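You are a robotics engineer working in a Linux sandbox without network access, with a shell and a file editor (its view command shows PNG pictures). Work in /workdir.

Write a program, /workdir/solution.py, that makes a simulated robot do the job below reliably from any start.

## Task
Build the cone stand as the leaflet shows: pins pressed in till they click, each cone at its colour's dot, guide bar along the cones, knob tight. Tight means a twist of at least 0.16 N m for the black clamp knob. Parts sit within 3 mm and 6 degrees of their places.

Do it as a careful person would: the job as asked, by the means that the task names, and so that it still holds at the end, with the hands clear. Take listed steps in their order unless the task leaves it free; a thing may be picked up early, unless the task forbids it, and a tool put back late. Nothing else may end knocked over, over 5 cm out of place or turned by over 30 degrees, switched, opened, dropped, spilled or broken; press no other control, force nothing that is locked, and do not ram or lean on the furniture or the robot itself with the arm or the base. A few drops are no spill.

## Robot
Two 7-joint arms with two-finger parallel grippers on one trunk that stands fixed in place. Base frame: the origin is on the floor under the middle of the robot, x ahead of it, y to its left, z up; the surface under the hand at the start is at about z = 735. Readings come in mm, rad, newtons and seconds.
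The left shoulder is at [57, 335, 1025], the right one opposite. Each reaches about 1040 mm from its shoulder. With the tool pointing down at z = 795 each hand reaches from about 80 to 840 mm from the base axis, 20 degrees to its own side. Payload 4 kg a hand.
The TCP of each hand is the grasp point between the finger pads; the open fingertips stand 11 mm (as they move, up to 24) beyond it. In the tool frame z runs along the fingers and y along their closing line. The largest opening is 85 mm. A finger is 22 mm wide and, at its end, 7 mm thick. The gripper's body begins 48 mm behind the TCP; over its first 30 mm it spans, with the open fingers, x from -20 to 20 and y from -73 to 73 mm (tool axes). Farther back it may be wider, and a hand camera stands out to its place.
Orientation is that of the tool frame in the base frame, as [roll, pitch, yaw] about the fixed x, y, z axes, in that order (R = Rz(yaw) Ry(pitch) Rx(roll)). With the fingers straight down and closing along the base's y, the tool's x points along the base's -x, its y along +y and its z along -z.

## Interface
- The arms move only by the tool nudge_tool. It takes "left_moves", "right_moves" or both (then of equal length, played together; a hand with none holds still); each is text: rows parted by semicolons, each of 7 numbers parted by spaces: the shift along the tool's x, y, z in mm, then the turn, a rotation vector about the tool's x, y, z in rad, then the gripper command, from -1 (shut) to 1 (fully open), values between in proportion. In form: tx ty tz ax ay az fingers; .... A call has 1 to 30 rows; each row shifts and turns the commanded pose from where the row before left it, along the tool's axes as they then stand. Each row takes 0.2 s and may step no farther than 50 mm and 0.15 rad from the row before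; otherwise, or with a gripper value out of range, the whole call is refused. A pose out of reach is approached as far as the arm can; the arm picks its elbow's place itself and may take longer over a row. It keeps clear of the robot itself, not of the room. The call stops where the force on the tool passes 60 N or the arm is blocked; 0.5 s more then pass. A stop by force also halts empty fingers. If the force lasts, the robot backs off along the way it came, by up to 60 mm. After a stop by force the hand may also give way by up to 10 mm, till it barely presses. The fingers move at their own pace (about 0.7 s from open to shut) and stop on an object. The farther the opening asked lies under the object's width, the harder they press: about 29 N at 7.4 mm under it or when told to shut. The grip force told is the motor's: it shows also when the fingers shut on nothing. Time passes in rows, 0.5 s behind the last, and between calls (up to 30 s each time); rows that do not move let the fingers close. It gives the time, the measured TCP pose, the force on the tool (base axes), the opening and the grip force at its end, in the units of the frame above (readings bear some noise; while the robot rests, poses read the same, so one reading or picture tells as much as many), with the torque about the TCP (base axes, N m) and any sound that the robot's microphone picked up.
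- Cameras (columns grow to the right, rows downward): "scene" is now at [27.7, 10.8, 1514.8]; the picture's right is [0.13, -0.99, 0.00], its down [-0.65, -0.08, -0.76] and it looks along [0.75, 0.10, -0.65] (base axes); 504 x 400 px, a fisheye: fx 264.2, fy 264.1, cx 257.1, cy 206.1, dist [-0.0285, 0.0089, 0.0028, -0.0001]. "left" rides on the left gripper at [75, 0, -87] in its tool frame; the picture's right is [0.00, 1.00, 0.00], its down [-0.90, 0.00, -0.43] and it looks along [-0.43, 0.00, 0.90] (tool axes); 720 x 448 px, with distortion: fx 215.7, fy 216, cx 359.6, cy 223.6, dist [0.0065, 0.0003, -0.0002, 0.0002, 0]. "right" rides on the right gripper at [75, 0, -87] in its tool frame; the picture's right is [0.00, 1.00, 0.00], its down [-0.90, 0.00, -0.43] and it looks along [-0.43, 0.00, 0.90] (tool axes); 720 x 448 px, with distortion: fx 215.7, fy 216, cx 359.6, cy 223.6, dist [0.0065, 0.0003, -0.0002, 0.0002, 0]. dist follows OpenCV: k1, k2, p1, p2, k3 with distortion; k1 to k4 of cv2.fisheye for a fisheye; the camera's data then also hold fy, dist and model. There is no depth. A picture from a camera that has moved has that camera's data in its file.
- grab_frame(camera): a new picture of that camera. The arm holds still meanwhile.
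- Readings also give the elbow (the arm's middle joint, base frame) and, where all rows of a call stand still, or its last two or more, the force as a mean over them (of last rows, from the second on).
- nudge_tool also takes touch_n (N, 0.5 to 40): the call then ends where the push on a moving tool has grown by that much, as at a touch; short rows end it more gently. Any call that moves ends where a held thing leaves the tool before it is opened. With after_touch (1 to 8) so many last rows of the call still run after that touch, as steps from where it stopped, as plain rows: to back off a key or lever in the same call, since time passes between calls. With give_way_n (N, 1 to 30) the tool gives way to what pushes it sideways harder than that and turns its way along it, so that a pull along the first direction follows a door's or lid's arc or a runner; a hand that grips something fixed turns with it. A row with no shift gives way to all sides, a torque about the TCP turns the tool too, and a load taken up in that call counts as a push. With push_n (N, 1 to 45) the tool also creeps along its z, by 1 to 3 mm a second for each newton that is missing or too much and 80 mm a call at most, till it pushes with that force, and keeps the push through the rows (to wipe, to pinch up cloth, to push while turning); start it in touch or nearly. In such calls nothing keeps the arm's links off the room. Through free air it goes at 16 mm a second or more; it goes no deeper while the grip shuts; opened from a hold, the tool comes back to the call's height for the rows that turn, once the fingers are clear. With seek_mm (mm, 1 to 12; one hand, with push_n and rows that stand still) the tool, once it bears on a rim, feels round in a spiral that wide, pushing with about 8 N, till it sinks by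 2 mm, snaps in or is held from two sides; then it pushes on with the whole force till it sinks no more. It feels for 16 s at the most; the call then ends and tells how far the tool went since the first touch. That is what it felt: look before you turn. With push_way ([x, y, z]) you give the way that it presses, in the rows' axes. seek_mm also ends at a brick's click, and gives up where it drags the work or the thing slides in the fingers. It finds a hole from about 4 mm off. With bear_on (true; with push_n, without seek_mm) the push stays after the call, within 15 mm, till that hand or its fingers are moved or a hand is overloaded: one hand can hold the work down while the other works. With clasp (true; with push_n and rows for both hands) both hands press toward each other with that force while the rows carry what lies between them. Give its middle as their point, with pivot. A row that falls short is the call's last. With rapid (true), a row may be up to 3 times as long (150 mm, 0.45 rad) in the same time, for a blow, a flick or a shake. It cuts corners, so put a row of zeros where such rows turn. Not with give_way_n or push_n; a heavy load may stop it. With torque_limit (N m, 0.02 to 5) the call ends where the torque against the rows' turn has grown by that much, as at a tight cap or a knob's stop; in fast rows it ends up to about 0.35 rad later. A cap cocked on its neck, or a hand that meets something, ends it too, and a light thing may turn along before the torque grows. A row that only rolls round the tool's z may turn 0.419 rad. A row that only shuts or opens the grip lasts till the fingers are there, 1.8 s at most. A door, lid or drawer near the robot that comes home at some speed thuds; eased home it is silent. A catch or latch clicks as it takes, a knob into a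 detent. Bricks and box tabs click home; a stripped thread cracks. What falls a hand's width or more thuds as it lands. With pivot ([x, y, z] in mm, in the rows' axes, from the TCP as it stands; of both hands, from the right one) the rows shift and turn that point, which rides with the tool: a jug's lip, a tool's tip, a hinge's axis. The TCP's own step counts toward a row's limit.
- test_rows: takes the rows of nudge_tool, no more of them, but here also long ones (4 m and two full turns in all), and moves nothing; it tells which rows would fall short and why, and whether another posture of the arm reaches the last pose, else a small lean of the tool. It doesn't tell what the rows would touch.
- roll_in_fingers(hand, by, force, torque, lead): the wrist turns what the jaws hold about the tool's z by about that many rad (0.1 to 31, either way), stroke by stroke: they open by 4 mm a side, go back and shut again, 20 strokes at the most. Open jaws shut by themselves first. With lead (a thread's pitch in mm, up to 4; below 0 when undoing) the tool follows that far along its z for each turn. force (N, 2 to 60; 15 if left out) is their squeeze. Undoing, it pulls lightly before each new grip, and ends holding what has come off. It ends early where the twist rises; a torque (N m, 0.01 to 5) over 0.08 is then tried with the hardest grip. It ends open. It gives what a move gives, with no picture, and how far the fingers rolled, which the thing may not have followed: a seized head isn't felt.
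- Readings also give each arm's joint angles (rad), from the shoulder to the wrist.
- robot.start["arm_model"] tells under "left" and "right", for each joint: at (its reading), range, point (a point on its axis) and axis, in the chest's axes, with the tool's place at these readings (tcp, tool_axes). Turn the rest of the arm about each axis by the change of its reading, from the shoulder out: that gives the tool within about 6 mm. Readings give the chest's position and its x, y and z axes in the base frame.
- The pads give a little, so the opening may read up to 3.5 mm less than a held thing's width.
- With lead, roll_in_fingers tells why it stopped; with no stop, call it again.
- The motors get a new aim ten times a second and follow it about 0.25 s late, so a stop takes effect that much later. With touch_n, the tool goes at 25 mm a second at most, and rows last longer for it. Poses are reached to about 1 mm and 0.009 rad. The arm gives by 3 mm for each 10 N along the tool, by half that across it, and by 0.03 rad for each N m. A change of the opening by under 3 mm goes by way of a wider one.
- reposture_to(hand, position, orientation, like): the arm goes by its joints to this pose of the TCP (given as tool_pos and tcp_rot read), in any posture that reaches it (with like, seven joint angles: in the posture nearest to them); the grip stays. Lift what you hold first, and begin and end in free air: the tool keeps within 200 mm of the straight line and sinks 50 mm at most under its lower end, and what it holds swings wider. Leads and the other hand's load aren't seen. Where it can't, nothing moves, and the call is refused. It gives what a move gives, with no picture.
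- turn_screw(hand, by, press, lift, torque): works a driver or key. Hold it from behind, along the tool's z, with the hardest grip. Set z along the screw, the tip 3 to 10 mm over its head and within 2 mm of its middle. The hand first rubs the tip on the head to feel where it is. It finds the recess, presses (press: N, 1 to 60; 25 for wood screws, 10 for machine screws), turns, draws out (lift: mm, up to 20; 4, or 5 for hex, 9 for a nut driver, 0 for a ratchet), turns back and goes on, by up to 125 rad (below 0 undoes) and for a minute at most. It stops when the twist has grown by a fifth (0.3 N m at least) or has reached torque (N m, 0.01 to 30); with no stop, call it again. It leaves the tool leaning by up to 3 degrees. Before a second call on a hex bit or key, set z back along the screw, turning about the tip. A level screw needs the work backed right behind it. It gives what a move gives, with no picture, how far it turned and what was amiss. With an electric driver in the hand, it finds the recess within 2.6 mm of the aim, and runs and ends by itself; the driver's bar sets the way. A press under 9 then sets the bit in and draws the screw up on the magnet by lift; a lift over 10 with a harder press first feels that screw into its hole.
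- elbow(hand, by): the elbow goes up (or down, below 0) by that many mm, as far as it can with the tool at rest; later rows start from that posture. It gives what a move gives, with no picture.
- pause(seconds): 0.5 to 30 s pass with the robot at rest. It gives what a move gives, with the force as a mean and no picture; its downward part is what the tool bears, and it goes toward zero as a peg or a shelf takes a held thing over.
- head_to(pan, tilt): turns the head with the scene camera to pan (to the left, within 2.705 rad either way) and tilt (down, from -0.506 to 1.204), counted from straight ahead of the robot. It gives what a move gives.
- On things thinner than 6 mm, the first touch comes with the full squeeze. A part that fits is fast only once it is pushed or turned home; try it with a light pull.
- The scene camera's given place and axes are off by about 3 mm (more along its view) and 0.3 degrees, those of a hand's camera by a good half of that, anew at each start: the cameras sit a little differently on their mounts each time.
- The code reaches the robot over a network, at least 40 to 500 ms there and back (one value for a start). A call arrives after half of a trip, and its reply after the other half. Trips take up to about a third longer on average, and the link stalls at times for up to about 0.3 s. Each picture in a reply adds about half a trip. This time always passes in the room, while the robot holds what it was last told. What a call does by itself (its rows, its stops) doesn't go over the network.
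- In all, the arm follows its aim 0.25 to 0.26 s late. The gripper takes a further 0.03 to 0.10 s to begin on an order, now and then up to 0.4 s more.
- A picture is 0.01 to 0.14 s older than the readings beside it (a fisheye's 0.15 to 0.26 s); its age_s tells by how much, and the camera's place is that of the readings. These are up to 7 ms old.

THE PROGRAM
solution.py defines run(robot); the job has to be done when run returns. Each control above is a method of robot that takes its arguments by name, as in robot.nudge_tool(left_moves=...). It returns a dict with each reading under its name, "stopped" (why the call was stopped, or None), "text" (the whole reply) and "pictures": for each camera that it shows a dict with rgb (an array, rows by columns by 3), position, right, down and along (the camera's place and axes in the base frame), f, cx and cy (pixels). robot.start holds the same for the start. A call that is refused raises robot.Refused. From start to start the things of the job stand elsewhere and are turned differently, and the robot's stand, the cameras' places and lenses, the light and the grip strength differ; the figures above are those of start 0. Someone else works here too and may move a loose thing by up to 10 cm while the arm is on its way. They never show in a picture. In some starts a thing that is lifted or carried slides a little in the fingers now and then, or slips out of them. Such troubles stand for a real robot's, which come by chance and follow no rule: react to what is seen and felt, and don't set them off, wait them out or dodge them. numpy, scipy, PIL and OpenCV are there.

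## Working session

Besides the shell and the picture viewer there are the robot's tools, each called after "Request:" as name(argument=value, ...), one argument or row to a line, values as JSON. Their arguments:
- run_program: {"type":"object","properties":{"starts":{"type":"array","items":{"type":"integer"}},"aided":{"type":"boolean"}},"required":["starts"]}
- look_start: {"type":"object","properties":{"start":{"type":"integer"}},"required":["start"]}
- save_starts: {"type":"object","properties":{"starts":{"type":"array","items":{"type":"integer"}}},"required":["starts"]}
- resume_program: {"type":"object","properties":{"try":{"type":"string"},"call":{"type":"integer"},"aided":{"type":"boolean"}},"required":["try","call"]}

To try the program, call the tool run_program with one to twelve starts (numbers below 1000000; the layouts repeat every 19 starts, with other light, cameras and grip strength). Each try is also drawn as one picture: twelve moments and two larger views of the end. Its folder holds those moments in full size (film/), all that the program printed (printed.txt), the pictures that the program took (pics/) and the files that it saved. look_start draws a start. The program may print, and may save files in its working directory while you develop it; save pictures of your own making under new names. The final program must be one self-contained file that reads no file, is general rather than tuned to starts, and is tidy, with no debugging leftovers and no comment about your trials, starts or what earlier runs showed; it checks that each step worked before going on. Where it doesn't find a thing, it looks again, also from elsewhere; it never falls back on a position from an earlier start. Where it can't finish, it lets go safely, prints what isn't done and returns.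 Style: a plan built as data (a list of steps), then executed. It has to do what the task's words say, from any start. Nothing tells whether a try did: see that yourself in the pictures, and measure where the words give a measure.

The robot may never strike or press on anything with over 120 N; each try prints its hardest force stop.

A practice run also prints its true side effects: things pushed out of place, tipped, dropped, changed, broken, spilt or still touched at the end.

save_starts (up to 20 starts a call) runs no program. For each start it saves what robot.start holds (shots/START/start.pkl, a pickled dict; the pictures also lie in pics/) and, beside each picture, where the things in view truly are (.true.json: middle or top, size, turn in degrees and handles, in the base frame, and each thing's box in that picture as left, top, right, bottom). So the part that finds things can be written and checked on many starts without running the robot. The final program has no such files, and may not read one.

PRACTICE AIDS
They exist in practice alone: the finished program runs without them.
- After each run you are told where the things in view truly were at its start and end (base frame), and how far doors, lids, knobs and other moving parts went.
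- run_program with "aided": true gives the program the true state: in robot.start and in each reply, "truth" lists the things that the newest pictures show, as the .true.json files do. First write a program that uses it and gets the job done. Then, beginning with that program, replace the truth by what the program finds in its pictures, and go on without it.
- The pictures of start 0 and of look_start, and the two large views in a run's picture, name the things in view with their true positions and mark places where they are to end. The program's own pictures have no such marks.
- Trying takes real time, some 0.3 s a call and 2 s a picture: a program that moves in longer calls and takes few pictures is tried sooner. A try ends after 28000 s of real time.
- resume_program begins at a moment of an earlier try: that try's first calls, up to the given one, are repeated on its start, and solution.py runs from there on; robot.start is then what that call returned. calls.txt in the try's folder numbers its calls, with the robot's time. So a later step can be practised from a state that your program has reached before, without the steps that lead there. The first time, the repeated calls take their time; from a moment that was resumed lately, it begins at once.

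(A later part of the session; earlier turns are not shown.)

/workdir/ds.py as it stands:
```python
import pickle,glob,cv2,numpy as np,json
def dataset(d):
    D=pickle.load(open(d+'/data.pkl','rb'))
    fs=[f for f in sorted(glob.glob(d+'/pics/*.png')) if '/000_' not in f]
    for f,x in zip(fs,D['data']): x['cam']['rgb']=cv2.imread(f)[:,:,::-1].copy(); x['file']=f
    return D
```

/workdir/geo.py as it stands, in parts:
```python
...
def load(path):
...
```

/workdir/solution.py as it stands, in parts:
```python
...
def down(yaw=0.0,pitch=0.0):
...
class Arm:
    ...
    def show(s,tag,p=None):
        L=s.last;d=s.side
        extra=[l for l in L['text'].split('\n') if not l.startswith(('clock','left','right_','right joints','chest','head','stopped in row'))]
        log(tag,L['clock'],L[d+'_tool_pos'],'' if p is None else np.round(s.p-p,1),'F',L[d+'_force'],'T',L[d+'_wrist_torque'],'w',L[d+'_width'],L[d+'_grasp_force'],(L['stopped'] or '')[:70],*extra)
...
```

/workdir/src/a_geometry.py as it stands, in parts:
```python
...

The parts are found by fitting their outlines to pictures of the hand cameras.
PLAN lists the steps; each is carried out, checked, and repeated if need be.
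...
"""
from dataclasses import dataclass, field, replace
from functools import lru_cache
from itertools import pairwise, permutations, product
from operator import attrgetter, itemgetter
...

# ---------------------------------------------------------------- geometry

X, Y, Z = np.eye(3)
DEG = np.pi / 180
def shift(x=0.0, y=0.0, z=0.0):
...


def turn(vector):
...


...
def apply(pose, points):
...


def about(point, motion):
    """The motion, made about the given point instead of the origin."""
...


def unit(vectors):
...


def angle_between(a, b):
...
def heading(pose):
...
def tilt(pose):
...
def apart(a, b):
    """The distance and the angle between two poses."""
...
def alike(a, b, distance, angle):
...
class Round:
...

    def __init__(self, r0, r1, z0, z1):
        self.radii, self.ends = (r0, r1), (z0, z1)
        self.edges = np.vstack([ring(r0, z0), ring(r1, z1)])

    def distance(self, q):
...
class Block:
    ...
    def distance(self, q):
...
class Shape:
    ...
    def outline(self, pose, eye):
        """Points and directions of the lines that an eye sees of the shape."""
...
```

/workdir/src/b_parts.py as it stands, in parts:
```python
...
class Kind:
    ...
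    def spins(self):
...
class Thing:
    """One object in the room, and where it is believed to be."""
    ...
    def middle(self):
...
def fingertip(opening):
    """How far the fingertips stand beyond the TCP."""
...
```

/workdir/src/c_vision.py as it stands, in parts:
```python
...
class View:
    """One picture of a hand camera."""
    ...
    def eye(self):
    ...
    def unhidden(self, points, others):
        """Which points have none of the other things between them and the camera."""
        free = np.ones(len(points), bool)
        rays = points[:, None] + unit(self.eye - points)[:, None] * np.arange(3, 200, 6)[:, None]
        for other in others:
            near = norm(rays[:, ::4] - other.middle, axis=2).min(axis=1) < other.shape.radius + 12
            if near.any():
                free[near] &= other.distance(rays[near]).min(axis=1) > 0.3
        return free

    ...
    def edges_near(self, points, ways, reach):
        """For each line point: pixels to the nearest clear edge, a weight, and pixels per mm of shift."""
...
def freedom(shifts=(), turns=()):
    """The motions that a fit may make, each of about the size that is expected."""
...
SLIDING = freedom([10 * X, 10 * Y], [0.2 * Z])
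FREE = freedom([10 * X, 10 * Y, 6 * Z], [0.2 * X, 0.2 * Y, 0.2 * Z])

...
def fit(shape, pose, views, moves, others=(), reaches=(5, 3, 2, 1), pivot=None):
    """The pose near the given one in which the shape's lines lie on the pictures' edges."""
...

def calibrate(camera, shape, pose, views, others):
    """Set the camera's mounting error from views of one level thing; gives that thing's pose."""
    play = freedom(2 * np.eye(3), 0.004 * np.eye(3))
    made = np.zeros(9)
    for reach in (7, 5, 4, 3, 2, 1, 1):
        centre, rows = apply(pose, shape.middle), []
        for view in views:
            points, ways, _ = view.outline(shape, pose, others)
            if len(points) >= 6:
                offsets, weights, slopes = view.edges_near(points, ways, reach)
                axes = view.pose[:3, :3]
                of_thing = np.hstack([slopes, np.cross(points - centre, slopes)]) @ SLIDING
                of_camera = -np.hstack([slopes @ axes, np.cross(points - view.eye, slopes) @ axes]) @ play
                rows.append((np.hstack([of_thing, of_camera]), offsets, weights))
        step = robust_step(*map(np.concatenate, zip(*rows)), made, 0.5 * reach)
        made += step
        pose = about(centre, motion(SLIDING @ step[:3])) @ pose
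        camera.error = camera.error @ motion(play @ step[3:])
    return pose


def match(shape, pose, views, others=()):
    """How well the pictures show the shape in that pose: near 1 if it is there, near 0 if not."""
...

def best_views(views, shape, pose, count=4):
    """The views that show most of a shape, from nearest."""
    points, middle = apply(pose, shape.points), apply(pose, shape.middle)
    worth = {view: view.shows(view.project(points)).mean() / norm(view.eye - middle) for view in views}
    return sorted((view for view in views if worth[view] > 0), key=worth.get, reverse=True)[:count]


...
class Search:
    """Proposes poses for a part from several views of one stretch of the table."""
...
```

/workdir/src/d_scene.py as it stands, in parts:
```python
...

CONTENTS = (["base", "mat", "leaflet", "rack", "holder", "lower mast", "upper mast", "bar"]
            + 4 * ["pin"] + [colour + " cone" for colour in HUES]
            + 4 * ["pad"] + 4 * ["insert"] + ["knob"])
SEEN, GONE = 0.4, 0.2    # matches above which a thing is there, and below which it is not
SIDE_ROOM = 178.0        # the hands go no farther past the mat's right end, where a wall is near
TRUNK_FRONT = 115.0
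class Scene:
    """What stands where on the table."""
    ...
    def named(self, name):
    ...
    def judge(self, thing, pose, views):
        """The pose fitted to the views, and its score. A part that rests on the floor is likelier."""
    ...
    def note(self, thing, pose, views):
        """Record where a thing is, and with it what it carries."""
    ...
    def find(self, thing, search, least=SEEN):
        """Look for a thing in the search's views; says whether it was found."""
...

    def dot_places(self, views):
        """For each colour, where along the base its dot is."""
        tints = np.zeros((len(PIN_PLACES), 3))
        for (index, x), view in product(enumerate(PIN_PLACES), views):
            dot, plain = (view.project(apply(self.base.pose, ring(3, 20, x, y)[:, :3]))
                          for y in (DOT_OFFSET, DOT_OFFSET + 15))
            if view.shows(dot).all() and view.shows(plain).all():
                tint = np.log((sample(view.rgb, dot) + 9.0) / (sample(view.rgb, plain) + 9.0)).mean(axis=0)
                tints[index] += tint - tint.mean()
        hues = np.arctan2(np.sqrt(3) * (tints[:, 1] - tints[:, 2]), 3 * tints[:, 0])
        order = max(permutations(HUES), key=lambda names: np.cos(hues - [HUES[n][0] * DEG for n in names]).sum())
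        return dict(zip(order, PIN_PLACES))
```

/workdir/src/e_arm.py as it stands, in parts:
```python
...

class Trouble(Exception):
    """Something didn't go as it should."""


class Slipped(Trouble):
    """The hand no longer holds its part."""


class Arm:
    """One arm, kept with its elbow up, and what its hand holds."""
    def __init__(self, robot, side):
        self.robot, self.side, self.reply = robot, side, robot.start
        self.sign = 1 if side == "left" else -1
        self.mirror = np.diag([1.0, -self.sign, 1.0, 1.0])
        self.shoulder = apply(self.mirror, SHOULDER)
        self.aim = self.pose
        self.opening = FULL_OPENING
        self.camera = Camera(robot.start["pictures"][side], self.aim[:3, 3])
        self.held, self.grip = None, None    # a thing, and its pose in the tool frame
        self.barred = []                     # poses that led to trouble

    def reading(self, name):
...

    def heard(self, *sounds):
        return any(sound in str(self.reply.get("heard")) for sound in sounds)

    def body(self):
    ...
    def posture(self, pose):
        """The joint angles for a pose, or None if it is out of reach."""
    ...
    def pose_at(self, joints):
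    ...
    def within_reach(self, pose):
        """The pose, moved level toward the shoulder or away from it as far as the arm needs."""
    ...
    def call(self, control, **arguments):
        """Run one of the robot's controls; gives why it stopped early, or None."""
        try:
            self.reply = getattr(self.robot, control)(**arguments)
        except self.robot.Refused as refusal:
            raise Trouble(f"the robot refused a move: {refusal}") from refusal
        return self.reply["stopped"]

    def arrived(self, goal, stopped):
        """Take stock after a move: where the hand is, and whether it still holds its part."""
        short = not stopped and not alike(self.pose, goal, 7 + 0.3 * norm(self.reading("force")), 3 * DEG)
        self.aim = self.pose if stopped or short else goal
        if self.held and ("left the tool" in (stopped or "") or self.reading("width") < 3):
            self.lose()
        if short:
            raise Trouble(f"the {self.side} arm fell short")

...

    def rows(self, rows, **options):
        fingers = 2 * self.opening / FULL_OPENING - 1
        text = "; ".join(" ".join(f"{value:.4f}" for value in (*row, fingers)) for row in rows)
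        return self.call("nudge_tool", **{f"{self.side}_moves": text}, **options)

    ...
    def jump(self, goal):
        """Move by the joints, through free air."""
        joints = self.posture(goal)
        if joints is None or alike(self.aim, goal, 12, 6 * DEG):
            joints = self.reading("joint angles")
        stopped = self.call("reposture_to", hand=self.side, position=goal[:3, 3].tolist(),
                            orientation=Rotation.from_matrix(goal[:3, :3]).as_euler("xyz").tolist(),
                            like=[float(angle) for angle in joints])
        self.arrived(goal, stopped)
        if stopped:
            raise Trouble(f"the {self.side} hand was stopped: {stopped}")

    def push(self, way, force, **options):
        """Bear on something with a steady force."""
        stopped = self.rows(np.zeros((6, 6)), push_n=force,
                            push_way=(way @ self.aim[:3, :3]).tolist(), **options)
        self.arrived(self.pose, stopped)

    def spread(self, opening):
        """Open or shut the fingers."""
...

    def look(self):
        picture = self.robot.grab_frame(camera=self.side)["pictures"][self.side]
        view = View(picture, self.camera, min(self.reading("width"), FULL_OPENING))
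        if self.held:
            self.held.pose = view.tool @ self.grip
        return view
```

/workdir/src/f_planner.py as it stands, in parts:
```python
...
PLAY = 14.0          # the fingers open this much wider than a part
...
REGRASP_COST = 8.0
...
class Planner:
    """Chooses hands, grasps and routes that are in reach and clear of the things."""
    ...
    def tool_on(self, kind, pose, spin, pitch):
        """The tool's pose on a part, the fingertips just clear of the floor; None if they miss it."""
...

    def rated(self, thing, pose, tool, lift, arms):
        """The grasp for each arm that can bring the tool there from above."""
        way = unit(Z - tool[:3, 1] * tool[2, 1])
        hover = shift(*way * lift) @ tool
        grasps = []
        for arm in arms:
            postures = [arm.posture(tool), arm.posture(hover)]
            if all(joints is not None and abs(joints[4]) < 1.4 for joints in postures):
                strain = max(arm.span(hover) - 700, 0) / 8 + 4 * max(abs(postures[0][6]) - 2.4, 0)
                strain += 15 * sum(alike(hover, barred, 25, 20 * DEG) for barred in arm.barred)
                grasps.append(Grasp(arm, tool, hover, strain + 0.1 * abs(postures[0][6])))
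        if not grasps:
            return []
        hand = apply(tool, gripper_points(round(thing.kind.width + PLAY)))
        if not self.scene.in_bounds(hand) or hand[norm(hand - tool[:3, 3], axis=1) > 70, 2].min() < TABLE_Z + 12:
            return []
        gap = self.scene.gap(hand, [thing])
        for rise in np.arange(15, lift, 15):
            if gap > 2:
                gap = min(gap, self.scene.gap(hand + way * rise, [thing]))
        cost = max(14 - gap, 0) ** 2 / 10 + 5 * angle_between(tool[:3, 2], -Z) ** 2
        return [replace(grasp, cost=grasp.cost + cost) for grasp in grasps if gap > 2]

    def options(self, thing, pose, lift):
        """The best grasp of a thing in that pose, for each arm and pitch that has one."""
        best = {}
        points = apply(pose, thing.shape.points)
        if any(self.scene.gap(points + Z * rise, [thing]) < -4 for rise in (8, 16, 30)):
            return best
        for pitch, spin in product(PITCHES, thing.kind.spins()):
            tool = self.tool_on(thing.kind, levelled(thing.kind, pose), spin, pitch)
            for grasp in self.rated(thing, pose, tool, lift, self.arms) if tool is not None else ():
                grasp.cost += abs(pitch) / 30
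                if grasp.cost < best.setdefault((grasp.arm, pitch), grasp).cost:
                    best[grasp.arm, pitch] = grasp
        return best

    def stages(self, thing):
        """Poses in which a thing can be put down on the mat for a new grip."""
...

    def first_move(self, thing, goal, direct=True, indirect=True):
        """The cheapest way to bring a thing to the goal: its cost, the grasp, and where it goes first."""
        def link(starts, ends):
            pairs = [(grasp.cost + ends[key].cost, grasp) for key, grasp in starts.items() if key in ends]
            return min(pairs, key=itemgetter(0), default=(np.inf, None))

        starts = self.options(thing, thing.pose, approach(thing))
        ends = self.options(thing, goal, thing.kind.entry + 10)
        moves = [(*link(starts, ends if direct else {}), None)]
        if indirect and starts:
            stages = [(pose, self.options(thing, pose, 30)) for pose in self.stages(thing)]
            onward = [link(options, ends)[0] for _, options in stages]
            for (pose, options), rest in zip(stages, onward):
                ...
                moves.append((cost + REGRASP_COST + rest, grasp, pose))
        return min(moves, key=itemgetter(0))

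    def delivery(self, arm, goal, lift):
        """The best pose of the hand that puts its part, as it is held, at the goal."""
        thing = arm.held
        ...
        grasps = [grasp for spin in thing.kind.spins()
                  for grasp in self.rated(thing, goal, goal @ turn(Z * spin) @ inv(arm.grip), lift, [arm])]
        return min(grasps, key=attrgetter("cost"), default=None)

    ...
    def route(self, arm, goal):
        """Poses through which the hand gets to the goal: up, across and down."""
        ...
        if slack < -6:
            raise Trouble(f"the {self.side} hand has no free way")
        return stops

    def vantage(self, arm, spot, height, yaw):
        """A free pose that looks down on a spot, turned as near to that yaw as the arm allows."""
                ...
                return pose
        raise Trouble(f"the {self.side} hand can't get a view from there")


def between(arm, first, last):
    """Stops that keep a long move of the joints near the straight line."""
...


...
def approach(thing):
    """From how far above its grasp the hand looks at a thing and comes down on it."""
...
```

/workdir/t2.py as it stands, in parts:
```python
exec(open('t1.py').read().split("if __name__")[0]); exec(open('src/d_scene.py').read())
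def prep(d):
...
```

```bash
cd /workdir && cat > src/g_fitter.py <<'E'
# ---------------------------------------------------------------- the work

HOVER = 8.0           # a part stops this far over the rim that it is to enter
TOUCH = 4.5
CLICK_DEPTH = 10.5    # a pin with no more than this to go is in its hole
KNOB_TWIST = 0.23     # N m; the task's 0.16 with room for the wrist sensor's noise
ATTEMPTS = 6


class Fitter:
    """Carries out the steps of the plan. A step that goes wrong raises Trouble."""

    def __init__(self, robot):
        self.robot = robot
        self.arms = [Arm(robot, side) for side in ("right", "left")]
        self.scene = Scene()
        self.planner = Planner(self.scene, self.arms)
        self.dots = {}

    # ---- moving

    def carrier(self):
        return next((arm for arm in self.arms if arm.held), None)

    def move(self, arm, goal):
        if not alike(arm.aim, goal, 0.2, 0.1 * DEG):
            for stop in self.planner.route(arm, goal):
                arm.jump(stop)

    def park(self, arm):
        mat = self.scene.mat
        aside = max(arm.sign * mat.pose[1, 3] + 135, 0) if mat.known else 0
        spot = arm.shoulder + (max(300 - 0.45 * aside, 170), arm.sign * aside, 0)
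        self.move(arm, self.planner.vantage(arm, spot, 300, np.pi))

    def travel(self, arm, goal):
        """Bring one hand to a pose, with the other out of its way."""
        for other in self.arms:
            if other is not arm:
                self.park(other)
        self.move(arm, goal)

    def descend(self, grasp, farther=0.0):
        """Go from the hover down to the grasp, or till a touch; gives how far the hand stayed above it."""
        arm, way = grasp.arm, (grasp.pose - grasp.hover)[:3, 3]
        self.travel(arm, grasp.hover)
        arm.retreat = grasp.hover
        arm.slide(way + farther * unit(way), 4, TOUCH)
        return (arm.pose - grasp.pose)[2, 3]

    # ---- looking

    def look(self, arm):
        """Take a picture, and notice loose things that are no longer where they were."""
        view, scene = arm.look(), self.scene
        for thing in scene.others(*(hand.held for hand in self.arms)):
            if thing.loose and not thing.stocked and scene.missing_in(view, thing):
                thing.known = False
                scene.find(thing, Search([view], thing.middle - 150, thing.middle + 150, 2), CERTAIN)
        return view

    def view_from(self, arm, spot, height, yaw=0.0):
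        self.travel(arm, self.planner.vantage(arm, spot, height, yaw))
        if not arm.held:
            arm.spread(FULL_OPENING)
        return arm.look()

    def tour(self, arm, yaw=0.0):
        """Views of one half of the mat and what lies around it."""
        spots = ((-40, 370), (100, 380), (90, 110), (-40, 130))
        return [self.view_from(arm, self.scene.mat.pose[:2, 3] + (x, arm.sign * y), 265, arm.sign * yaw)
                for x, y in spots]

    def find_base(self):
        """Find the base and the mat from high up."""
        views = [View(self.robot.start["pictures"][arm.side], arm.camera, FULL_OPENING) for arm in self.arms]
        for x in (430, 330, 520):
            views += [self.view_from(self.arms[0], (x, y), 310) for y in (80, -150)]
            search = Search(views, *TABLE_AREA, 3)
            if self.scene.find(self.scene.base, search, CERTAIN) and self.scene.find(self.scene.mat, search):
                return
        raise Trouble("the base on its mat is not to be seen")

    def survey(self):
        """Calibrate the hand cameras on the base, read its dots and find the parts."""
        scene, base, views = self.scene, self.scene.base, []
        for arm in self.arms:
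            own = self.tour(arm) + [self.view_from(arm, base.middle + arm.sign * 20 * Y, 170, arm.sign * yaw)
                                    for yaw in (0, np.pi / 2, np.pi)]
            pose, score = scene.judge(base, base.pose, own[-1:])
            if score < CERTAIN:
                self.find_base()
                raise Trouble("the base has moved")
            scene.note(base, calibrate(arm.camera, base.shape, pose, own[2:], ()), own)
            views += own
        self.dots = scene.dot_places(views)
        search = Search(views, *TABLE_AREA, 3)
        for thing in scene.things:
            if not thing.known and not scene.find(thing, search) and thing.name in STOCK:
                self.locate(thing)

    def locate(self, thing):
        """Look for a thing around its last place, then all over the table; says whether it was found."""
        arms = [self.carrier()] if self.carrier() else self.arms
        views = []
        if thing.pose is not None:
            centre = thing.middle
            arm = min(arms, key=lambda hand: norm(hand.shoulder - centre))
            views = [self.view_from(arm, centre[:2] + offset, 220) for offset in ((-50, -70), (50, 0), (-50, 70))]
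            reach = 200 + thing.shape.radius
            if self.scene.find(thing, Search(views, centre - reach, centre + reach, 2), CERTAIN):
                return True
        views += [view for arm in arms for view in self.tour(arm, np.pi / 2)]
        return self.scene.find(thing, Search(views, *TABLE_AREA, 2.5))

    def inspect(self, arm, thing):
        """Look at a loose thing from close by; gives how far from the expected place it is."""
        before, view = thing.middle, self.look(arm)
        if not thing.known or not self.scene.confirm(thing, view):
            raise Trouble(f"the {thing.name} is not where it was")
        return norm(thing.middle - before)

    def check_base(self, view):
        if not self.scene.confirm_base(view):
            raise Trouble("the base is not where it was")

    def check_seated(self, arm, thing, seat):
        """See that a part sits in its place, from other sides too if the first look leaves doubt."""
        views = [arm.look()]
        for yaw in (0, arm.sign * np.pi / 2, None):
            self.check_base(views[-1])
            if self.scene.confirm_seated(thing, seat, views):
                return
            if yaw is not None:
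                views.append(self.view_from(arm, thing.middle, thing.middle[2] - TABLE_Z + 110, yaw))
        raise Trouble(f"the {thing.name} doesn't sit in its place")

    # ---- handling

    def pick(self, thing, goal, direct):
        """Take a thing up; gives where to put it for a new grip, or None if it can go to the goal."""
        for look in range(4):
            _, grasp, stage = self.planner.first_move(thing, goal, direct)
            if grasp is None:
                raise Trouble(f"the {thing.name} can't be gripped where it is")
            grasp.arm.spread(thing.kind.width + PLAY)
            self.travel(grasp.arm, grasp.hover)
            if look and moved < 5:
                break
            moved = self.inspect(grasp.arm, thing)
        arm = grasp.arm
        if self.descend(grasp) > 3:
            arm.barred.append(grasp.hover)
            raise Trouble(f"the fingers met something over the {thing.name}")
        if norm(arm.reading("force")) > TOUCH / 2:
            arm.slide(2 * Z)
        if self.inspect(arm, thing) > 5:
            raise Trouble(f"the {thing.name} has moved")
        arm.take(thing)
        arm.retreat = shift(z=(grasp.hover - arm.aim)[2, 3]) @ arm.aim
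        arm.back_off()
        return stage

    def bring(self, arm, target, lift):
        """Hold the part over the place that target() gives, seeing how it lies in the fingers."""
        for look in range(5):
            grasp = self.planner.delivery(arm, target(), lift)
            if grasp is None:
                raise Trouble(f"the {arm.held.name} can't be put there as it is held")
            if look and alike(arm.aim, grasp.hover, 3, 3 * DEG):
                break
            self.travel(arm, grasp.hover)
            view = self.look(arm)
            arm.grip = inv(view.tool) @ held_pose(arm.held, view)
            arm.held.pose = view.tool @ arm.grip
            self.check_base(view)
        return grasp

    def put_down(self, arm, stage):
        thing = arm.held
        self.descend(self.bring(arm, lambda: stage, 30), farther=12)
        arm.release()
        self.rise_over(arm, thing)
        self.inspect(arm, thing)

    def rise_over(self, arm, thing):
        above = arm.within_reach(shift(z=approach(thing)) @ arm.aim)
        arm.back_off()
        if above[2, 3] > arm.aim[2, 3] + 5:
            self.move(arm, above)

    def fetch(self, name, goal):
        """Take up a part of that name with a grip that can put it at the goal."""
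        scene = self.scene
        for _ in range(5):
            spare = [thing for thing in scene.named(name) if thing.loose and (thing.known or self.locate(thing))]
            if not spare:
                raise Trouble(f"no {name} is to be seen")
            thing, direct = self.planner.next_to_move(spare, goal)
            stage = self.pick(thing, goal if direct else shift(z=100) @ goal, direct)
            if stage is None:
                return
            self.put_down(self.carrier(), stage)
        raise Trouble(f"no {name} could be gripped well")

    def press_home(self, pin):
        """Press on a pin's top with the shut fingers."""
        grasp = self.planner.from_above(pin, [pin.pose])
        arm = grasp.arm
        top = apply(pin.pose, Z * pin.shape.height)
        arm.retreat = None
        self.travel(arm, shift(*top + 14 * Z - apply(grasp.pose, Z * fingertip(0))) @ grasp.pose)
        arm.spread(0)
        arm.retreat = arm.aim
        arm.slide(-36 * Z, 2, 36)
        arm.back_off()
        arm.spread(pin.kind.width + 3 * PLAY)
        return arm

    # ---- the steps

    def install(self, name, place, height):
        """Put a part on the base: at that place along it or that colour's dot, its foot at that height."""
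        scene, seat = self.scene, shift(self.dots.get(place, place), 0, height)
        if not scene.base.known and not self.locate(scene.base):
            raise Trouble("the base is not to be seen")
        if not self.carrier():
            self.fetch(name, scene.target(seat))
        arm = self.carrier()
        thing, clicks = arm.held, name == "pin"
        grasp = self.bring(arm, lambda: scene.target(seat), thing.kind.entry + HOVER)
        inside = CLICK_DEPTH if clicks else min(thing.kind.entry / 2, 6)
        arm.sounds = ""
        if self.descend(grasp, farther=3) > inside:
            arm.push(-Z, 9, seek_mm=4)
            if (arm.pose - grasp.pose)[2, 3] > inside:
                raise Trouble(f"the {name} didn't go in")
        if clicks and not arm.heard_click():
            arm.slide(Z * ((grasp.pose - arm.aim)[2, 3] - 8), 1.5, 24)
        arm.release()
        self.rise_over(arm, thing)
        if clicks and not arm.heard_click():
            arm = self.press_home(thing)
            if not arm.heard_click():
                raise Trouble("the pin didn't click")
        self.check_seated(arm, thing, seat)

    def tighten(self, name, height):
        """Screw the knob down till it takes the twist."""
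        knob = self.scene.named(name)[0]
        grasp = self.planner.from_above(knob, [knob.pose])
        arm = grasp.arm
        arm.spread(knob.kind.width + PLAY)
        if self.descend(grasp) > 4:
            raise Trouble("the fingers met something over the knob")
        tight = arm.screw(KNOB_TWIST)
        arm.back_off()
        self.check_seated(arm, knob, shift(z=height))
        if not tight:
            raise Trouble("the knob is not tight")

    def straighten(self, name):
        """Tightening turns the bar within the play of its joints: guide it back between the fingers."""
        bar = self.scene.named(name)[0]
        aim = 0.0
        for _ in range(4):
            nominal = self.scene.base.pose @ bar.seat
            grasp = self.planner.from_above(bar, [nominal @ turn(Z * aim) @ shift(x) for x in (-100, 100)])
            arm = grasp.arm
            view = self.view_from(arm, nominal[:3, 3], nominal[2, 3] - TABLE_Z + 80)
            self.check_base(view)
            twist, offset = self.scene.bar_error(bar, view)
            if abs(twist) < 1.5 * DEG and offset < 2:
                return
            arm.spread(70)
            if self.descend(grasp) > 4:
                raise Trouble("the fingers met something over the bar")
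            for opening in (50, 38, 29, bar.kind.width + 1.5, 50):
                arm.spread(opening)
            arm.back_off()
        raise Trouble("the bar doesn't stay along the cones")

    # ---- when something goes wrong

    def recover(self, let_go):
        """Bring the hands into free air; with let_go, also lay down what they hold."""
        for arm in self.arms:
            with suppress(Trouble):
                arm.back_off()
            if arm.held and let_go:
                with suppress(Trouble):
                    self.put_down(arm, self.planner.resting_place(arm))

    def attempt(self, step):
        """Do a step, again if it goes wrong; says whether it is done."""
        for attempt in range(1, ATTEMPTS + 1):
            try:
                step.action(self, *step.arguments)
                return True
            except Trouble as trouble:
                print(f"{step.title}: {trouble}")
                self.recover(let_go=attempt % 2 == 0)
        return False

    def withdraw(self):
        for arm in self.arms:
            with suppress(Trouble):
                self.park(arm)


# ---------------------------------------------------------------- the plan


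@dataclass
class Step:
    title: str
    action: callable
    arguments: tuple = ()


ENDS_FIRST = sorted(PIN_PLACES, key=lambda x: (x < 0, -abs(x)))
PLAN = [
    Step("find the base", Fitter.find_base),
    Step("find the parts", Fitter.survey),
    *[Step(f"{name} at {x:+} mm", Fitter.install, (name, x, height))
      for name, height in (("pin", 6), ("pad", 20), ("insert", 32)) for x in ENDS_FIRST],
    *[Step(f"{colour} cone at its dot", Fitter.install, (f"{colour} cone", colour, 32)) for colour in HUES],
    Step("black mast into the base", Fitter.install, ("lower mast", 0, 7)),
    Step("silver mast into the black one", Fitter.install, ("upper mast", 0, 102)),
    Step("guide bar onto the mast", Fitter.install, ("bar", 0, 190)),
    Step("knob onto the stud", Fitter.install, ("knob", 0, 208)),
    Step("knob tight", Fitter.tighten, ("knob", 202)),
    Step("guide bar along the cones", Fitter.straighten, ("bar",)),
]


def run(robot):
    fitter = Fitter(robot)
    undone = list(dropwhile(fitter.attempt, PLAN))
    fitter.withdraw()
    print("Not done: " + "; ".join(step.title for step in undone) if undone else "The cone stand is built.")
E
python - <<'E'
import re
def sub(f,a,b):
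    s=open('/workdir/src/'+f).read(); assert a in s,(f,a); open('/workdir/src/'+f,'w').write(s.replace(a,b))
sub('a_geometry.py','from dataclasses','from contextlib import suppress\nfrom dataclasses')
sub('a_geometry.py','import pairwise,','import dropwhile, pairwise,')
sub('e_arm.py','''

class Slipped(Trouble):
    """The hand no longer holds its part."""
''','')
sub('e_arm.py','''        self.barred = []                     # poses that led to trouble
''','''        self.retreat = None                  # the pose in free air from which it came down
        self.barred = []                     # poses that led to trouble
        self.sounds = ""
''')
sub('e_arm.py','''    def heard(self, *sounds):
        return any(sound in str(self.reply.get("heard")) for sound in sounds)
''','''    def heard_click(self):
        return "snap" in self.sounds or "click" in self.sounds
''')
sub('e_arm.py','''        return self.reply["stopped"]
''','''        self.sounds += str(self.reply.get("heard") or "")
        return self.reply["stopped"]
''')
s=open('/workdir/src/e_arm.py').read()
a=s.index('        if self.held and ("left the tool"'); b=s.index('    def rows')
s=s[:a]+'''        if self.held and ("left the tool" in (stopped or "") or not self.gripping()):
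            self.rows(np.zeros((5, 6)))
            if not self.gripping():
                thing, self.held = self.held, None
                thing.pose, thing.known = self.pose @ self.grip, False
                raise Trouble(f"the {thing.name} slipped out of the {self.side} hand")
        if short:
            raise Trouble(f"the {self.side} arm fell short")

    def gripping(self):
        return self.reading("width") > 3 and self.reading("grasp_force") > 3

'''+s[b:]
s=s.replace('''    def look(self):''','''    def take(self, thing):
        """Shut the fingers on a thing; they centre it and square it up."""
        kind, seen = thing.kind, inv(self.pose) @ thing.pose
        self.spread(0)
        if not self.gripping() or abs(self.reading("width") - kind.width) > 3 + 0.08 * kind.width:
            self.spread(kind.width + PLAY)
            raise Trouble(f"the fingers didn't get hold of the {thing.name}")
        x, _, z = apply(seen, Z * kind.hold)
        self.grip = shift(x, 0, z) @ turn(Y * np.arctan2(seen[0, 2], seen[2, 2])) @ shift(z=-kind.hold)
        self.held, thing.stocked, thing.views = thing, False, []

    def release(self):
        """Ease off any push and open the fingers."""
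        if norm(self.reading("force")) > 3:
            self.jump(shift(z=0.2) @ self.pose)
        thing, self.held = self.held, None
        thing.pose = self.pose @ self.grip
        self.spread(thing.kind.width + PLAY)

    def back_off(self):
        """Go straight back to the free air from which the hand came down."""
        retreat, self.retreat = self.retreat, None
        if retreat is not None:
            self.slide((retreat - self.aim)[:3, 3], 12)

    def screw(self, twist):
        """Roll what lies between the fingers till it takes that twist; says whether it did."""
        stopped = None
        for _ in range(6):
            stopped = stopped or self.call("roll_in_fingers", hand=self.side, by=31, force=15, torque=twist, lead=1)
        self.aim, self.opening = self.pose, self.reading("width")
        return "torque asked for" in (stopped or "")

    def look(self):''')
s=s.replace('''        self.arrived(self.pose, stopped)
''','''        self.arrived(self.pose, stopped)
        self.jump(self.pose)
''').replace('"""Bear on something with a steady force."""','"""Bear on something with a steady force, then ease off."""')
open('/workdir/src/e_arm.py','w').write(s)

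sub('f_planner.py','{self.side} hand has no','{arm.side} hand has no'); sub('f_planner.py',"{self.side} hand can't","{arm.side} hand can't")
sub('f_planner.py','''    def first_move(self, thing, goal, direct=True, indirect=True):''','''    def first_move(self, thing, goal, direct):''')
sub('f_planner.py','if indirect and starts:','if starts and ends and moves[0][0] > cheapest(starts) + cheapest(ends) + REGRASP_COST:')
sub('f_planner.py','''        return min(moves, key=itemgetter(0))
''','''        return min((move for move in moves if move[0] < np.inf), key=itemgetter(0), default=(np.inf, None, None))

    def next_to_move(self, spare, goal):
        """The handiest of the spare parts and True, or else a thing that is in their way and False."""
        costs = [self.first_move(thing, goal, True)[0] + norm(thing.middle - goal[:3, 3]) / 40 for thing in spare]
        if min(costs) < np.inf:
            return spare[np.argmin(costs)], True
        places = np.array([thing.middle for thing in spare] + [goal[:3, 3]])
        gaps = {other: other.distance(places).min() for other in self.scene.others(*spare) if other.loose}
        for other in sorted(gaps, key=gaps.get):
            if gaps[other] < 120 and not other.stocked and self.first_move(other, shift(z=100) @ goal, False)[1]:
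                return other, False
        raise Trouble(f"no {spare[0].name} can be reached")

    def from_above(self, thing, poses):
        """The best grasp along a part's axis, in any of these poses."""
        tools = [self.tool_on(thing.kind, pose, spin, 0) for pose in poses for spin in thing.kind.spins()]
        grasps = [grasp for tool in tools if tool is not None
                  for grasp in self.rated(thing, tool, approach(thing), self.arms)]
        if not grasps:
            raise Trouble(f"the {thing.name} can't be reached from above")
        return min(grasps, key=attrgetter("cost"))

    def resting_place(self, arm):
        """Where the hand can best lay down what it holds."""
        choices = [(self.delivery(arm, pose, 30), pose) for pose in self.stages(arm.held)]
        choices = [(grasp.cost + 10 * tilt(pose), pose) for grasp, pose in choices if grasp]
        if not choices:
            raise Trouble(f"there is no room to lay the {arm.held.name} down")
        return min(choices, key=itemgetter(0))[1]
''')
sub('f_planner.py','def rated(self, thing, pose, tool,','def rated(self, thing, tool,'); sub('f_planner.py','self.rated(thing, pose, tool,','self.rated(thing, tool,'); sub('f_planner.py','self.rated(thing, goal, goal @','self.rated(thing, goal @')
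sub('f_planner.py','''        return min(grasps, key=attrgetter("cost"), default=None)''','''        return min(grasps, key=lambda grasp: grasp.cost + min(apart(arm.aim, grasp.pose)[1] * 3, 0.7), default=None)''')
sub('f_planner.py','''def between(''','''def cheapest(options):
    return min(grasp.cost for grasp in options.values())


def between(''')
sub('d_scene.py','''SEEN, GONE = 0.4, 0.2    # matches above which a thing is there, and below which it is not
''','''CERTAIN, SEEN, GONE = 0.55, 0.4, 0.2    # grades of the match between an outline and the pictures
TABLE_AREA = (120, -850), (1100, 850)
''')
sub('d_scene.py','''    def dot_places''','''    def missing_in(self, view, thing):
        """Whether the view plainly shows the thing's place, and the thing not in it."""
        others = self.others(thing)
        return (norm(view.eye - thing.middle) < 330 and view.outline(thing.shape, thing.pose, others)[2] > 0.7
                and match(thing.shape, thing.pose, [view], others) < GONE)

    def confirm(self, thing, view):
        """Refine a loose thing's pose with a new view; says whether the thing is there."""
        if thing.stocked:
            pose = fit(thing.shape, thing.pose, [view], freedom([2 * X, 2 * Y]), self.others(thing), (3, 2, 1))
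            thing.pose, thing.known = pose, self.score(thing, pose, [view]) > GONE
            return thing.known
        both = self.judge(thing, thing.pose, [view] + thing.views)[0]
        alone, score = self.judge(thing, thing.pose, [view])
        if self.score(thing, both, [view]) > max(score - 0.08, SEEN - 0.08):
            self.note(thing, both, [view] + thing.views)
        elif score > SEEN:
            self.note(thing, alone, [view])
        else:
            thing.known = False
        return thing.known

    def mast_top(self):
        """The uppermost part that stands in the middle of the base."""
        parts = [part for part in self.things if part.seat is not None and part.seat[0, 3] == 0]
        return max(parts, key=lambda part: part.seat[2, 3], default=None)

    def confirm_base(self, view):
        """Refine the poses of the base and of its mast, which has play; says whether the base is there."""
        base, others = self.base, self.others(self.base)
        if view.outline(base.shape, base.pose, others)[2] > 0.15 and norm(view.eye - base.middle) < 420:
            pose = fit(base.shape, base.pose, [view], freedom([X, Y], [0.01 * Z]), others)
            if match(base.shape, pose, [view], others) < CERTAIN:
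                base.known = False
                return False
            self.note(base, pose, [view])
            top = self.mast_top()
            if top:
                top.pose = fit(top.shape, top.pose, [view], SWAYING, self.others(top), pivot=-Z * top.seat[2, 3])
        return True

    def target(self, seat):
        """The pose in the room of a seat on the base or on its mast."""
        goal, top = self.base.pose @ seat, self.mast_top()
        if top is None or seat[0, 3] != 0:
            return goal
        return shift(*apply(top.pose - self.base.pose @ top.seat, Z * top.shape.height)[:2]) @ goal

    def confirm_seated(self, thing, seat, views):
        """Fit a part that has been let go at its seat; says whether it sits there."""
        thing.seat = None
        goal, others = self.target(seat), self.others(thing)
        there = fit(thing.shape, goal, views, freedom([X, Y], [0.02 * Z]), others, (3, 2, 1))
        elsewhere = max((fit(thing.shape, pose, views, FREE, others) for pose in (goal, thing.pose)),
                        key=lambda pose: match(thing.shape, pose, views, others))
        score, rival = (match(thing.shape, pose, views, others) for pose in (there, elsewhere))
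        if score > max(rival - 0.12, GONE + 0.1) and alike(there, goal, 2.5, 5 * DEG):
            thing.pose, thing.known, thing.seat = there, True, seat
        else:
            thing.pose, thing.known = elsewhere, rival > SEEN
        return thing.seat is not None

    def bar_error(self, bar, view):
        """By what angle the bar is turned from its place, and how far its middle is off."""
        goal, others = self.base.pose @ bar.seat, self.others(bar)
        poses = [fit(bar.shape, goal @ turn(Z * angle * DEG), [view], SLIDING, others) for angle in range(-12, 13, 3)]
        bar.pose = max(poses, key=lambda pose: match(bar.shape, pose, [view], others))
        if match(bar.shape, bar.pose, [view], others) < SEEN:
            raise Trouble("the bar is not to be seen on the mast")
        return heading(inv(goal) @ bar.pose), apart(goal, bar.pose)[0]

    def dot_places''')
sub('c_vision.py','''FREE = freedom(''','''SWAYING = freedom([0.2 * X, 0.2 * Y], [0.01 * X, 0.01 * Y, 0.03 * Z])
FREE = freedom(''')
sub('c_vision.py','np.arange(3, 200, 6)[:, None]','np.arange(3, 280, 6)[:, None]')
sub('c_vision.py','''def best_views(''','''def held_pose(thing, view):
    """The pose of a part between the fingers, where it may have slid or swung since it was taken."""
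    shape, pivot = thing.shape, Z * thing.kind.hold
    x, y, z = view.tool[:3, :3].T

    def closeness(pose):
        points, ways, _ = view.outline(shape, pose)
        if len(points) < 6:
            return 0.0
        offsets, weights, _ = view.edges_near(points, ways, 1)
        return np.sum(weights / (1 + (offsets / 0.8) ** 2)) / (len(points) + 8)

    firm = fit(shape, thing.pose, [view], freedom([2 * x, y]), (), (2, 1.5, 1))
    starts = [shift(*slide * z) @ about(apply(thing.pose, pivot), turn(swing * y)) @ thing.pose
              for slide in (-5, 0, 5, 10, 15) for swing in (-0.2, 0, 0.2)]
    slid = max((fit(shape, start, [view], freedom([4 * x, y, 4 * z], [0.1 * y]), (), (4, 3, 2, 1, 1), pivot)
                for start in starts), key=closeness)
    pose = slid if closeness(slid) > closeness(firm) + 0.07 else firm
    if match(shape, pose, [view]) < GONE:
        raise Trouble(f"the {thing.name} is not to be seen between the fingers")
    return pose


def best_views(''')
sub('e_arm.py','''

class Trouble(Exception):
    """Something didn't go as it should."""
''','')
sub('a_geometry.py','''
# ---------------------------------------------------------------- geometry''','''

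class Trouble(Exception):
    """Something didn't go as it should."""


# ---------------------------------------------------------------- geometry''')
E
cat > ed.py <<'E'
def sub(f,a,b):
    import glob
    f=glob.glob(f'/workdir/src/{f}*')[0]; s=open(f).read(); assert a in s,(f,a); open(f,'w').write(s.replace(a,b))
def between(f,a,b,new):
    import glob
    f=glob.glob(f'/workdir/src/{f}*')[0]; s=open(f).read(); i=s.index(a); j=s.index(b,i+1) if b else len(s); open(f,'w').write(s[:i]+new+s[j:])
E
cat > dev.py <<'E'


# ======== dev recorder
import time, pickle, traceback, builtins
np.set_printoptions(precision=1, suppress=True, linewidth=220)
LOG = open('log.txt', 'w'); REC = open('rec.pkl', 'wb'); T0 = time.time(); DEV = dict(n=0, truth=[], f=None, clock=0)
def log(*a): builtins.print(*a, file=LOG, flush=True)
def print(*a): log('!!', *a); builtins.print(*a)
def truthname(n):
    for k in ('pad', 'insert', 'lower mast', 'upper mast', 'bar', 'knob', 'pin', 'base'):
        if k in n: return k
    return n.split()[0] + ' cone'
def terr(t):
    c = [x for x in DEV['truth'] if truthname(x['name']) == t.name]
    if t.pose is None: return '-'
    s = f"{t.middle} t{tilt(t.pose)/DEG:.1f}" + (f" h{heading(t.pose)/DEG:.1f}" if t.kind.sides else '')
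    if not c: return s
    x = min(c, key=lambda x: norm(x['centre'] - t.middle)); return s + f" ERR {t.middle-x['centre']} t{x['tilt']}" + (f" h{x['yaw']}" if t.kind.sides else '')
def state():
    f = DEV['f']
    return dict(things=[(t.pose, t.known, t.stocked, t.seat, [v.n for v in t.views]) for t in f.scene.things], dots=f.dots,
                arms=[dict(aim=a.aim, opening=a.opening, grip=a.grip, retreat=a.retreat, held=f.scene.things.index(a.held) if a.held else None, offset=a.camera.offset, error=a.camera.error, width=a.reading('width')) for a in f.arms])
class Spy:
    def __init__(s, r): s.r = r; s.start = r.start; s.Refused = r.Refused
    def __getattr__(s, name):
        def f(**k):
            try: r = getattr(s.r, name)(**k)
            except s.r.Refused as e: log('   REFUSED', name, k, e); raise
            DEV['n'] += 1
            if name == 'grab_frame':
                DEV['truth'] = r.get('truth', []); h = k['camera']
                pickle.dump(dict(n=DEV['n'], hand=h, cam={a: b for a, b in r['pictures'][h].items() if a != 'rgb'}, truth=DEV['truth'], **state()), REC); REC.flush()
                log(f"   {DEV['n']} look {h}"); return r
            h = k.get('hand') or ('left' if 'left_moves' in k else 'right')
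            what = name[:6]
            if name == 'nudge_tool':
                R = np.array([x.split() for x in k[h + '_moves'].split(';')], float); what = f"rows{len(R)} {R[:,:3].sum(0)} g{(R[-1,6]+1)*42.5:.0f} " + ' '.join(f'{a}={b}' for a, b in k.items() if 'moves' not in a and a != 'push_way')
            if name == 'reposture_to': what += f" e{np.array(r[h+'_tool_pos'])-k['position']} dj{abs(np.array(r[h+'_joint angles'])-k.get('like',0)).max():.2f} j7={r[h+'_joint angles'][6]:.1f}"
            extra = [l[:150] for l in r['text'].split('\n') if not l.startswith(('clock', 'left_', 'right_', 'right joints', 'left joints', 'chest', 'head', 'stopped', 'truth'))]
            log(f"   {DEV['n']} +{r['clock']-DEV['clock']:.1f} {h[0]} {what} @{np.array(r[h+'_tool_pos'])} F{np.array(r[h+'_force'])} w{r[h+'_width']}/{r[h+'_grasp_force']}", (r['stopped'] or '')[:60], *extra); DEV['clock'] = r['clock']
            return r
        return f
def spy(owner, name, text):
    old = getattr(owner, name) if owner else globals()[name]
    def f(*a, **k):
        r = old(*a, **k); t = text(r, *a)
        if t: log(' ', name, t)
        return r
    setattr(owner, name, f) if owner else globals().__setitem__(name, f)
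spy(View, '__init__', lambda r, v, *a: setattr(v, 'n', DEV['n']))
spy(Fitter, '__init__', lambda r, f, *a: DEV.update(f=f))
spy(Scene, 'find', lambda r, s, t, *a: f"{t.name} {r} {terr(t)} {s.score(t, t.pose, t.views) if r else 0:.2f}")
spy(Scene, 'confirm', lambda r, s, t, v: f"{t.name} {r} {terr(t)} {s.score(t, t.pose, [v]):.2f}")
spy(Scene, 'confirm_base', lambda r, s, v: f"{r} {terr(s.base)} {s.score(s.base, s.base.pose, [v]):.2f}" + (f" top {terr(s.mast_top())} sway {(s.target(np.eye(4))-s.base.pose)[:2,3]}" if s.mast_top() else ''))
spy(Scene, 'confirm_seated', lambda r, s, t, seat, v: f"{t.name} {r} {terr(t)} {match(t.shape, t.pose, v, s.others(t)):.2f} off {(t.pose-s.base.pose@seat)[:3,3]}")
spy(Scene, 'bar_error', lambda r, s, t, v: f"{r[0]/DEG:.1f} {r[1]:.1f} {terr(t)}")
spy(None, 'held_pose', lambda r, t, v: f"{t.name} d{(inv(v.tool)@(r-t.pose)@[0,0,t.kind.hold,1])[:3]} {apart(r,t.pose)[1]/DEG:.1f} {match(t.shape, r, [v]):.2f} {terr(Thing(t.name, r))}")
spy(None, 'calibrate', lambda r, c, *a: f"{terr(Thing('base', r))} {c.error[:3,3]}")
spy(Planner, 'first_move', lambda r, p, t, *a: f"{t.name} {t.middle} {r[0]:.1f}" + (f" {r[1].arm.side} z{r[1].pose[:3,2]*10} x{r[1].pose[:3,0]*10}" if r[1] else '') + (f" stage {r[2][:3,3]} {r[2][:3,2]}" if r[2] is not None else ''))
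_attempt = Fitter.attempt
def attempt(f, step):
    log('==', step.title, 'call', DEV['n'], 'clock', DEV['clock'], 'real', round(time.time() - T0)); pickle.dump(dict(n=DEV['n'], step=step.title, **state()), REC)
    return time.time() - T0 < DEV.get('limit', 4000) and _attempt(f, step)
Fitter.attempt = attempt
_run = run
def run(robot):
    try: _run(Spy(robot))
    except Exception: log(traceback.format_exc()); builtins.print(traceback.format_exc()[-600:])
    print('clock', DEV['clock'], 'real', round(time.time() - T0))
E
cat > build.sh <<'E'
#!/bin/bash
# build.sh            -> final solution.py
# build.sh dev [code] -> with recorder, plus optional extra python (e.g. 'PLAN=PLAN[:4]')
cd /workdir; cat src/[a-z]_*.py > solution.py
if [ "$1" = dev ]; then cat dev.py >> solution.py; echo "$2" >> solution.py; fi
python -m py_compile solution.py && wc -l solution.py
E
chmod +x build.sh; ./build.sh
cat > t7.py <<'E'
# offline planner test on the survey data sets
import time,sys
exec(open('solution.py').read())
from ds import *
np.set_printoptions(precision=1,suppress=True,linewidth=200)
P=pickle.load(open('tmp/poses.pkl','rb'))
class R: pass
for d in sorted(P):
    D=pickle.load(open(d+'/data.pkl','rb')); r=R(); r.start=D['start']; r.start['pictures']={h:json.load(open(f'{d}/pics/000_{h}.json')) for h in('left','right')}
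    f=Fitter(r); sc=f.scene; f.dots={'yellow': -135, 'green': -55, 'red': 55, 'blue': 135}
    for t,p in zip(sc.things,P[d]): t.pose=p; t.known=True; t.stocked=t.name in('pin','lower mast','upper mast')
    N=[0]
    def jump(a,g): a.aim=g; N[0]+=1; assert alike(a.pose_at(a.posture(g)),g,.01,.001)
    Arm.jump=jump
    print(d,sc.base.middle); t0=time.time()
    for st in PLAN:
        if st.action is not Fitter.install: continue
        name,place,h=st.arguments; seat=shift(f.dots.get(place,place),0,h); goal=sc.target(seat)
        try:
          for _ in range(5):
            t,direct=f.planner.next_to_move([t for t in sc.named(name) if t.loose],goal)
            c,g,stage=f.planner.first_move(t,goal if direct else shift(z=100)@goal,direct); a=g.arm
            a.opening=t.kind.width+PLAY; f.travel(a,g.hover); a.held=t; a.grip=inv(g.pose)@t.pose
            g2=f.planner.delivery(a,goal if stage is None else stage,t.kind.entry+8 if stage is None else 30); f.travel(a,g2.hover)
            t1,t2=(angle_between(x.pose[:3,2],-Z)/DEG for x in(g,g2))
            if c>8 or stage is not None or max(t1,t2)>13: print('  ',st.title,t.name,t.middle,round(tilt(t.pose)/DEG),a.side,round(c,1),round(g.cost,1),round(g2.cost,1),'tilts',round(t1),round(t2),'' if stage is None else f'stage {stage[:3,3]} {stage[:3,2]}')
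            t.pose=g2.pose@a.grip; a.held=None; t.stocked=False
            f.move(a,a.within_reach(shift(z=max(approach(t),t.kind.entry+8))@g2.pose))
            if stage is None: t.seat=seat; break
        except Trouble as e: print('  TROUBLE',st.title,e); [setattr(a,'held',None) for a in f.arms]
    print('  jumps',N[0],round(time.time()-t0))
E
python t7.py
```

```text
< truncated: earlier output is in /tmp/bash_jobs.1000/e481923e7cc6/stdout >
[ 396.6 -110.8  741. ] [0. 0. 1.]
   pin at -135 mm bar [ 396.6 -110.8  747. ] 0 left 8.3 0.0 0.0 tilts 0 0 stage [ 396.6 -110.8  741. ] [0. 0. 1.]
   pin at -135 mm bar [ 396.6 -110.8  747. ] 0 left 8.3 0.0 0.0 tilts 0 0 stage [ 396.6 -110.8  741. ] [0. 0. 1.]
   pin at -135 mm bar [ 396.6 -110.8  747. ] 0 left 8.3 0.0 0.0 tilts 0 0 stage [ 396.6 -110.8  741. ] [0. 0. 1.]
   pin at -55 mm bar [ 396.6 -110.8  747. ] 0 left 8.1 0.0 0.0 tilts 0 0 stage [ 396.6 -110.8  741. ] [0. 0. 1.]
   pin at -55 mm bar [ 396.6 -110.8  747. ] 0 left 8.1 0.0 0.0 tilts 0 0 stage [ 396.6 -110.8  741. ] [0. 0. 1.]
   pin at -55 mm bar [ 396.6 -110.8  747. ] 0 left 8.1 0.0 0.0 tilts 0 0 stage [ 396.6 -110.8  741. ] [0. 0. 1.]
   pin at -55 mm bar [ 396.6 -110.8  747. ] 0 left 8.1 0.0 0.0 tilts 0 0 stage [ 396.6 -110.8  741. ] [0. 0. 1.]
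   pin at -55 mm bar [ 396.6 -110.8  747. ] 0 left 8.1 0.0 0.0 tilts 0 0 stage [ 396.6 -110.8  741. ] [0. 0. 1.]
   insert at +135 mm insert [435.5 209.3 758. ] 0 right 8.2 0.0 8.3 tilts 0 0 
   insert at +55 mm insert [ 440.5 -225.3  758. ] 0 right 8.3 0.0 8.2 tilts 0 0 
   insert at -135 mm insert [445.9 295.9 758. ] 0 left 10.2 0.0 10.2 tilts 0 0 
   insert at -55 mm insert [459.9 365.  758. ] 0 left 8.2 0.0 8.3 tilts 0 0 
  TROUBLE black mast into the base no lower mast can be reached
  TROUBLE silver mast into the black one no upper mast can be reached
   knob onto the stud knob [ 314.1 -460.2  745.3] 13 right 0.4 0.3 0.0 tilts 13 0 
  jumps 170 110
runs/009_start23 [ 640.2 -110.3  751. ]
   pin at +135 mm bar [ 540.3 -110.1  747. ] 0 right 8.5 0.1 0.1 tilts 0 0 stage [ 497.3 -211.4  741. ] [0. 0. 1.]
   pin at +135 mm bar [ 497.3 -211.4  747. ] 0 right 8.5 0.1 0.1 tilts 0 0 stage [ 497.3 -211.4  741. ] [0. 0. 1.]
   pin at +135 mm bar [ 497.3 -211.4  747. ] 0 right 8.5 0.1 0.1 tilts 0 0 stage [ 497.3 -211.4  741. ] [0. 0. 1.]
   pin at +135 mm bar [ 497.3 -211.4  747. ] 0 right 8.5 0.1 0.1 tilts 0 0 stage [ 497.3 -211.4  741. ] [0. 0. 1.]
   pin at +135 mm bar [ 497.3 -211.4  747. ] 0 right 8.5 0.1 0.1 tilts 0 0 stage [ 497.3 -211.4  741. ] [0. 0. 1.]
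   pin at +55 mm bar [ 497.3 -211.4  747. ] 0 right 8.4 0.1 0.1 tilts 0 0 stage [ 497.3 -211.4  741. ] [0. 0. 1.]
   pin at +55 mm bar [ 497.3 -211.4  747. ] 0 right 8.4 0.1 0.1 tilts 0 0 stage [ 497.3 -211.4  741. ] [0. 0. 1.]
   pin at +55 mm bar [ 497.3 -211.4  747. ] 0 right 8.4 0.1 0.1 tilts 0 0 stage [ 497.3 -211.4  741. ] [0. 0. 1.]
   pin at +55 mm bar [ 497.3 -211.4  747. ] 0 right 8.4 0.1 0.1 tilts 0 0 stage [ 497.3 -211.4  741. ] [0. 0. 1.]
   pin at +55 mm bar [ 497.3 -211.4  747. ] 0 right 8.4 0.1 0.1 tilts 0 0 stage [ 497.3 -211.4  741. ] [0. 0. 1.]
   pin at -135 mm bar [ 497.3 -211.4  747. ] 0 left 9.0 0.8 0.0 tilts 0 0 stage [597.9 248.5 741. ] [0. 0. 1.]
   pin at -135 mm blue cone [664.4 124.6 789. ] 0 left 9.1 0.0 0.0 tilts 0 0 stage [597.8 148.5 741. ] [0. 0. 1.]
   pin at -135 mm pad [471.3 172.7 747. ] 0 left 8.0 0.0 0.0 tilts 0 0 stage [ 517.4 -171.4  741. ] [0. 0. 1.]
   pin at -135 mm pad [ 517.4 -171.4  747. ] 0 left 8.0 0.0 0.0 tilts 0 0 stage [ 517.4 -171.4  741. ] [0. 0. 1.]
   pin at -135 mm pad [ 517.4 -171.4  747. ] 0 left 8.0 0.0 0.0 tilts 0 0 stage [ 517.4 -171.4  741. ] [0. 0. 1.]
   pin at -55 mm pad [ 517.4 -171.4  747. ] 0 right 8.0 0.0 0.0 tilts 0 0 stage [537.6 -31.4 741. ] [0. 0. 1.]
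   pin at -55 mm pad [537.6 -31.4 747. ] 0 right 8.0 0.0 0.0 tilts 0 0 stage [537.6 -31.4 741. ] [0. 0. 1.]
   pin at -55 mm pad [537.6 -31.4 747. ] 0 right 8.0 0.0 0.0 tilts 0 0 stage [537.6 -31.4 741. ] [0. 0. 1.]
   pin at -55 mm pad [537.6 -31.4 747. ] 0 right 8.0 0.0 0.0 tilts 0 0 stage [537.6 -31.4 741. ] [0. 0. 1.]
   pin at -55 mm pad [537.6 -31.4 747. ] 0 right 8.0 0.0 0.0 tilts 0 0 stage [537.6 -31.4 741. ] [0. 0. 1.]
   insert at +135 mm insert [ 565.1 -426.2  758. ] 0 right 8.4 0.2 8.4 tilts 0 0 
   insert at +55 mm insert [ 403.2 -288.3  758. ] 0 right 8.4 0.1 8.3 tilts 0 0 
   insert at -135 mm insert [750.4 137.4 758. ] 0 left
Still running in the background as job /tmp/bash_jobs.1000/e481923e7cc6 (pid 2448).
```

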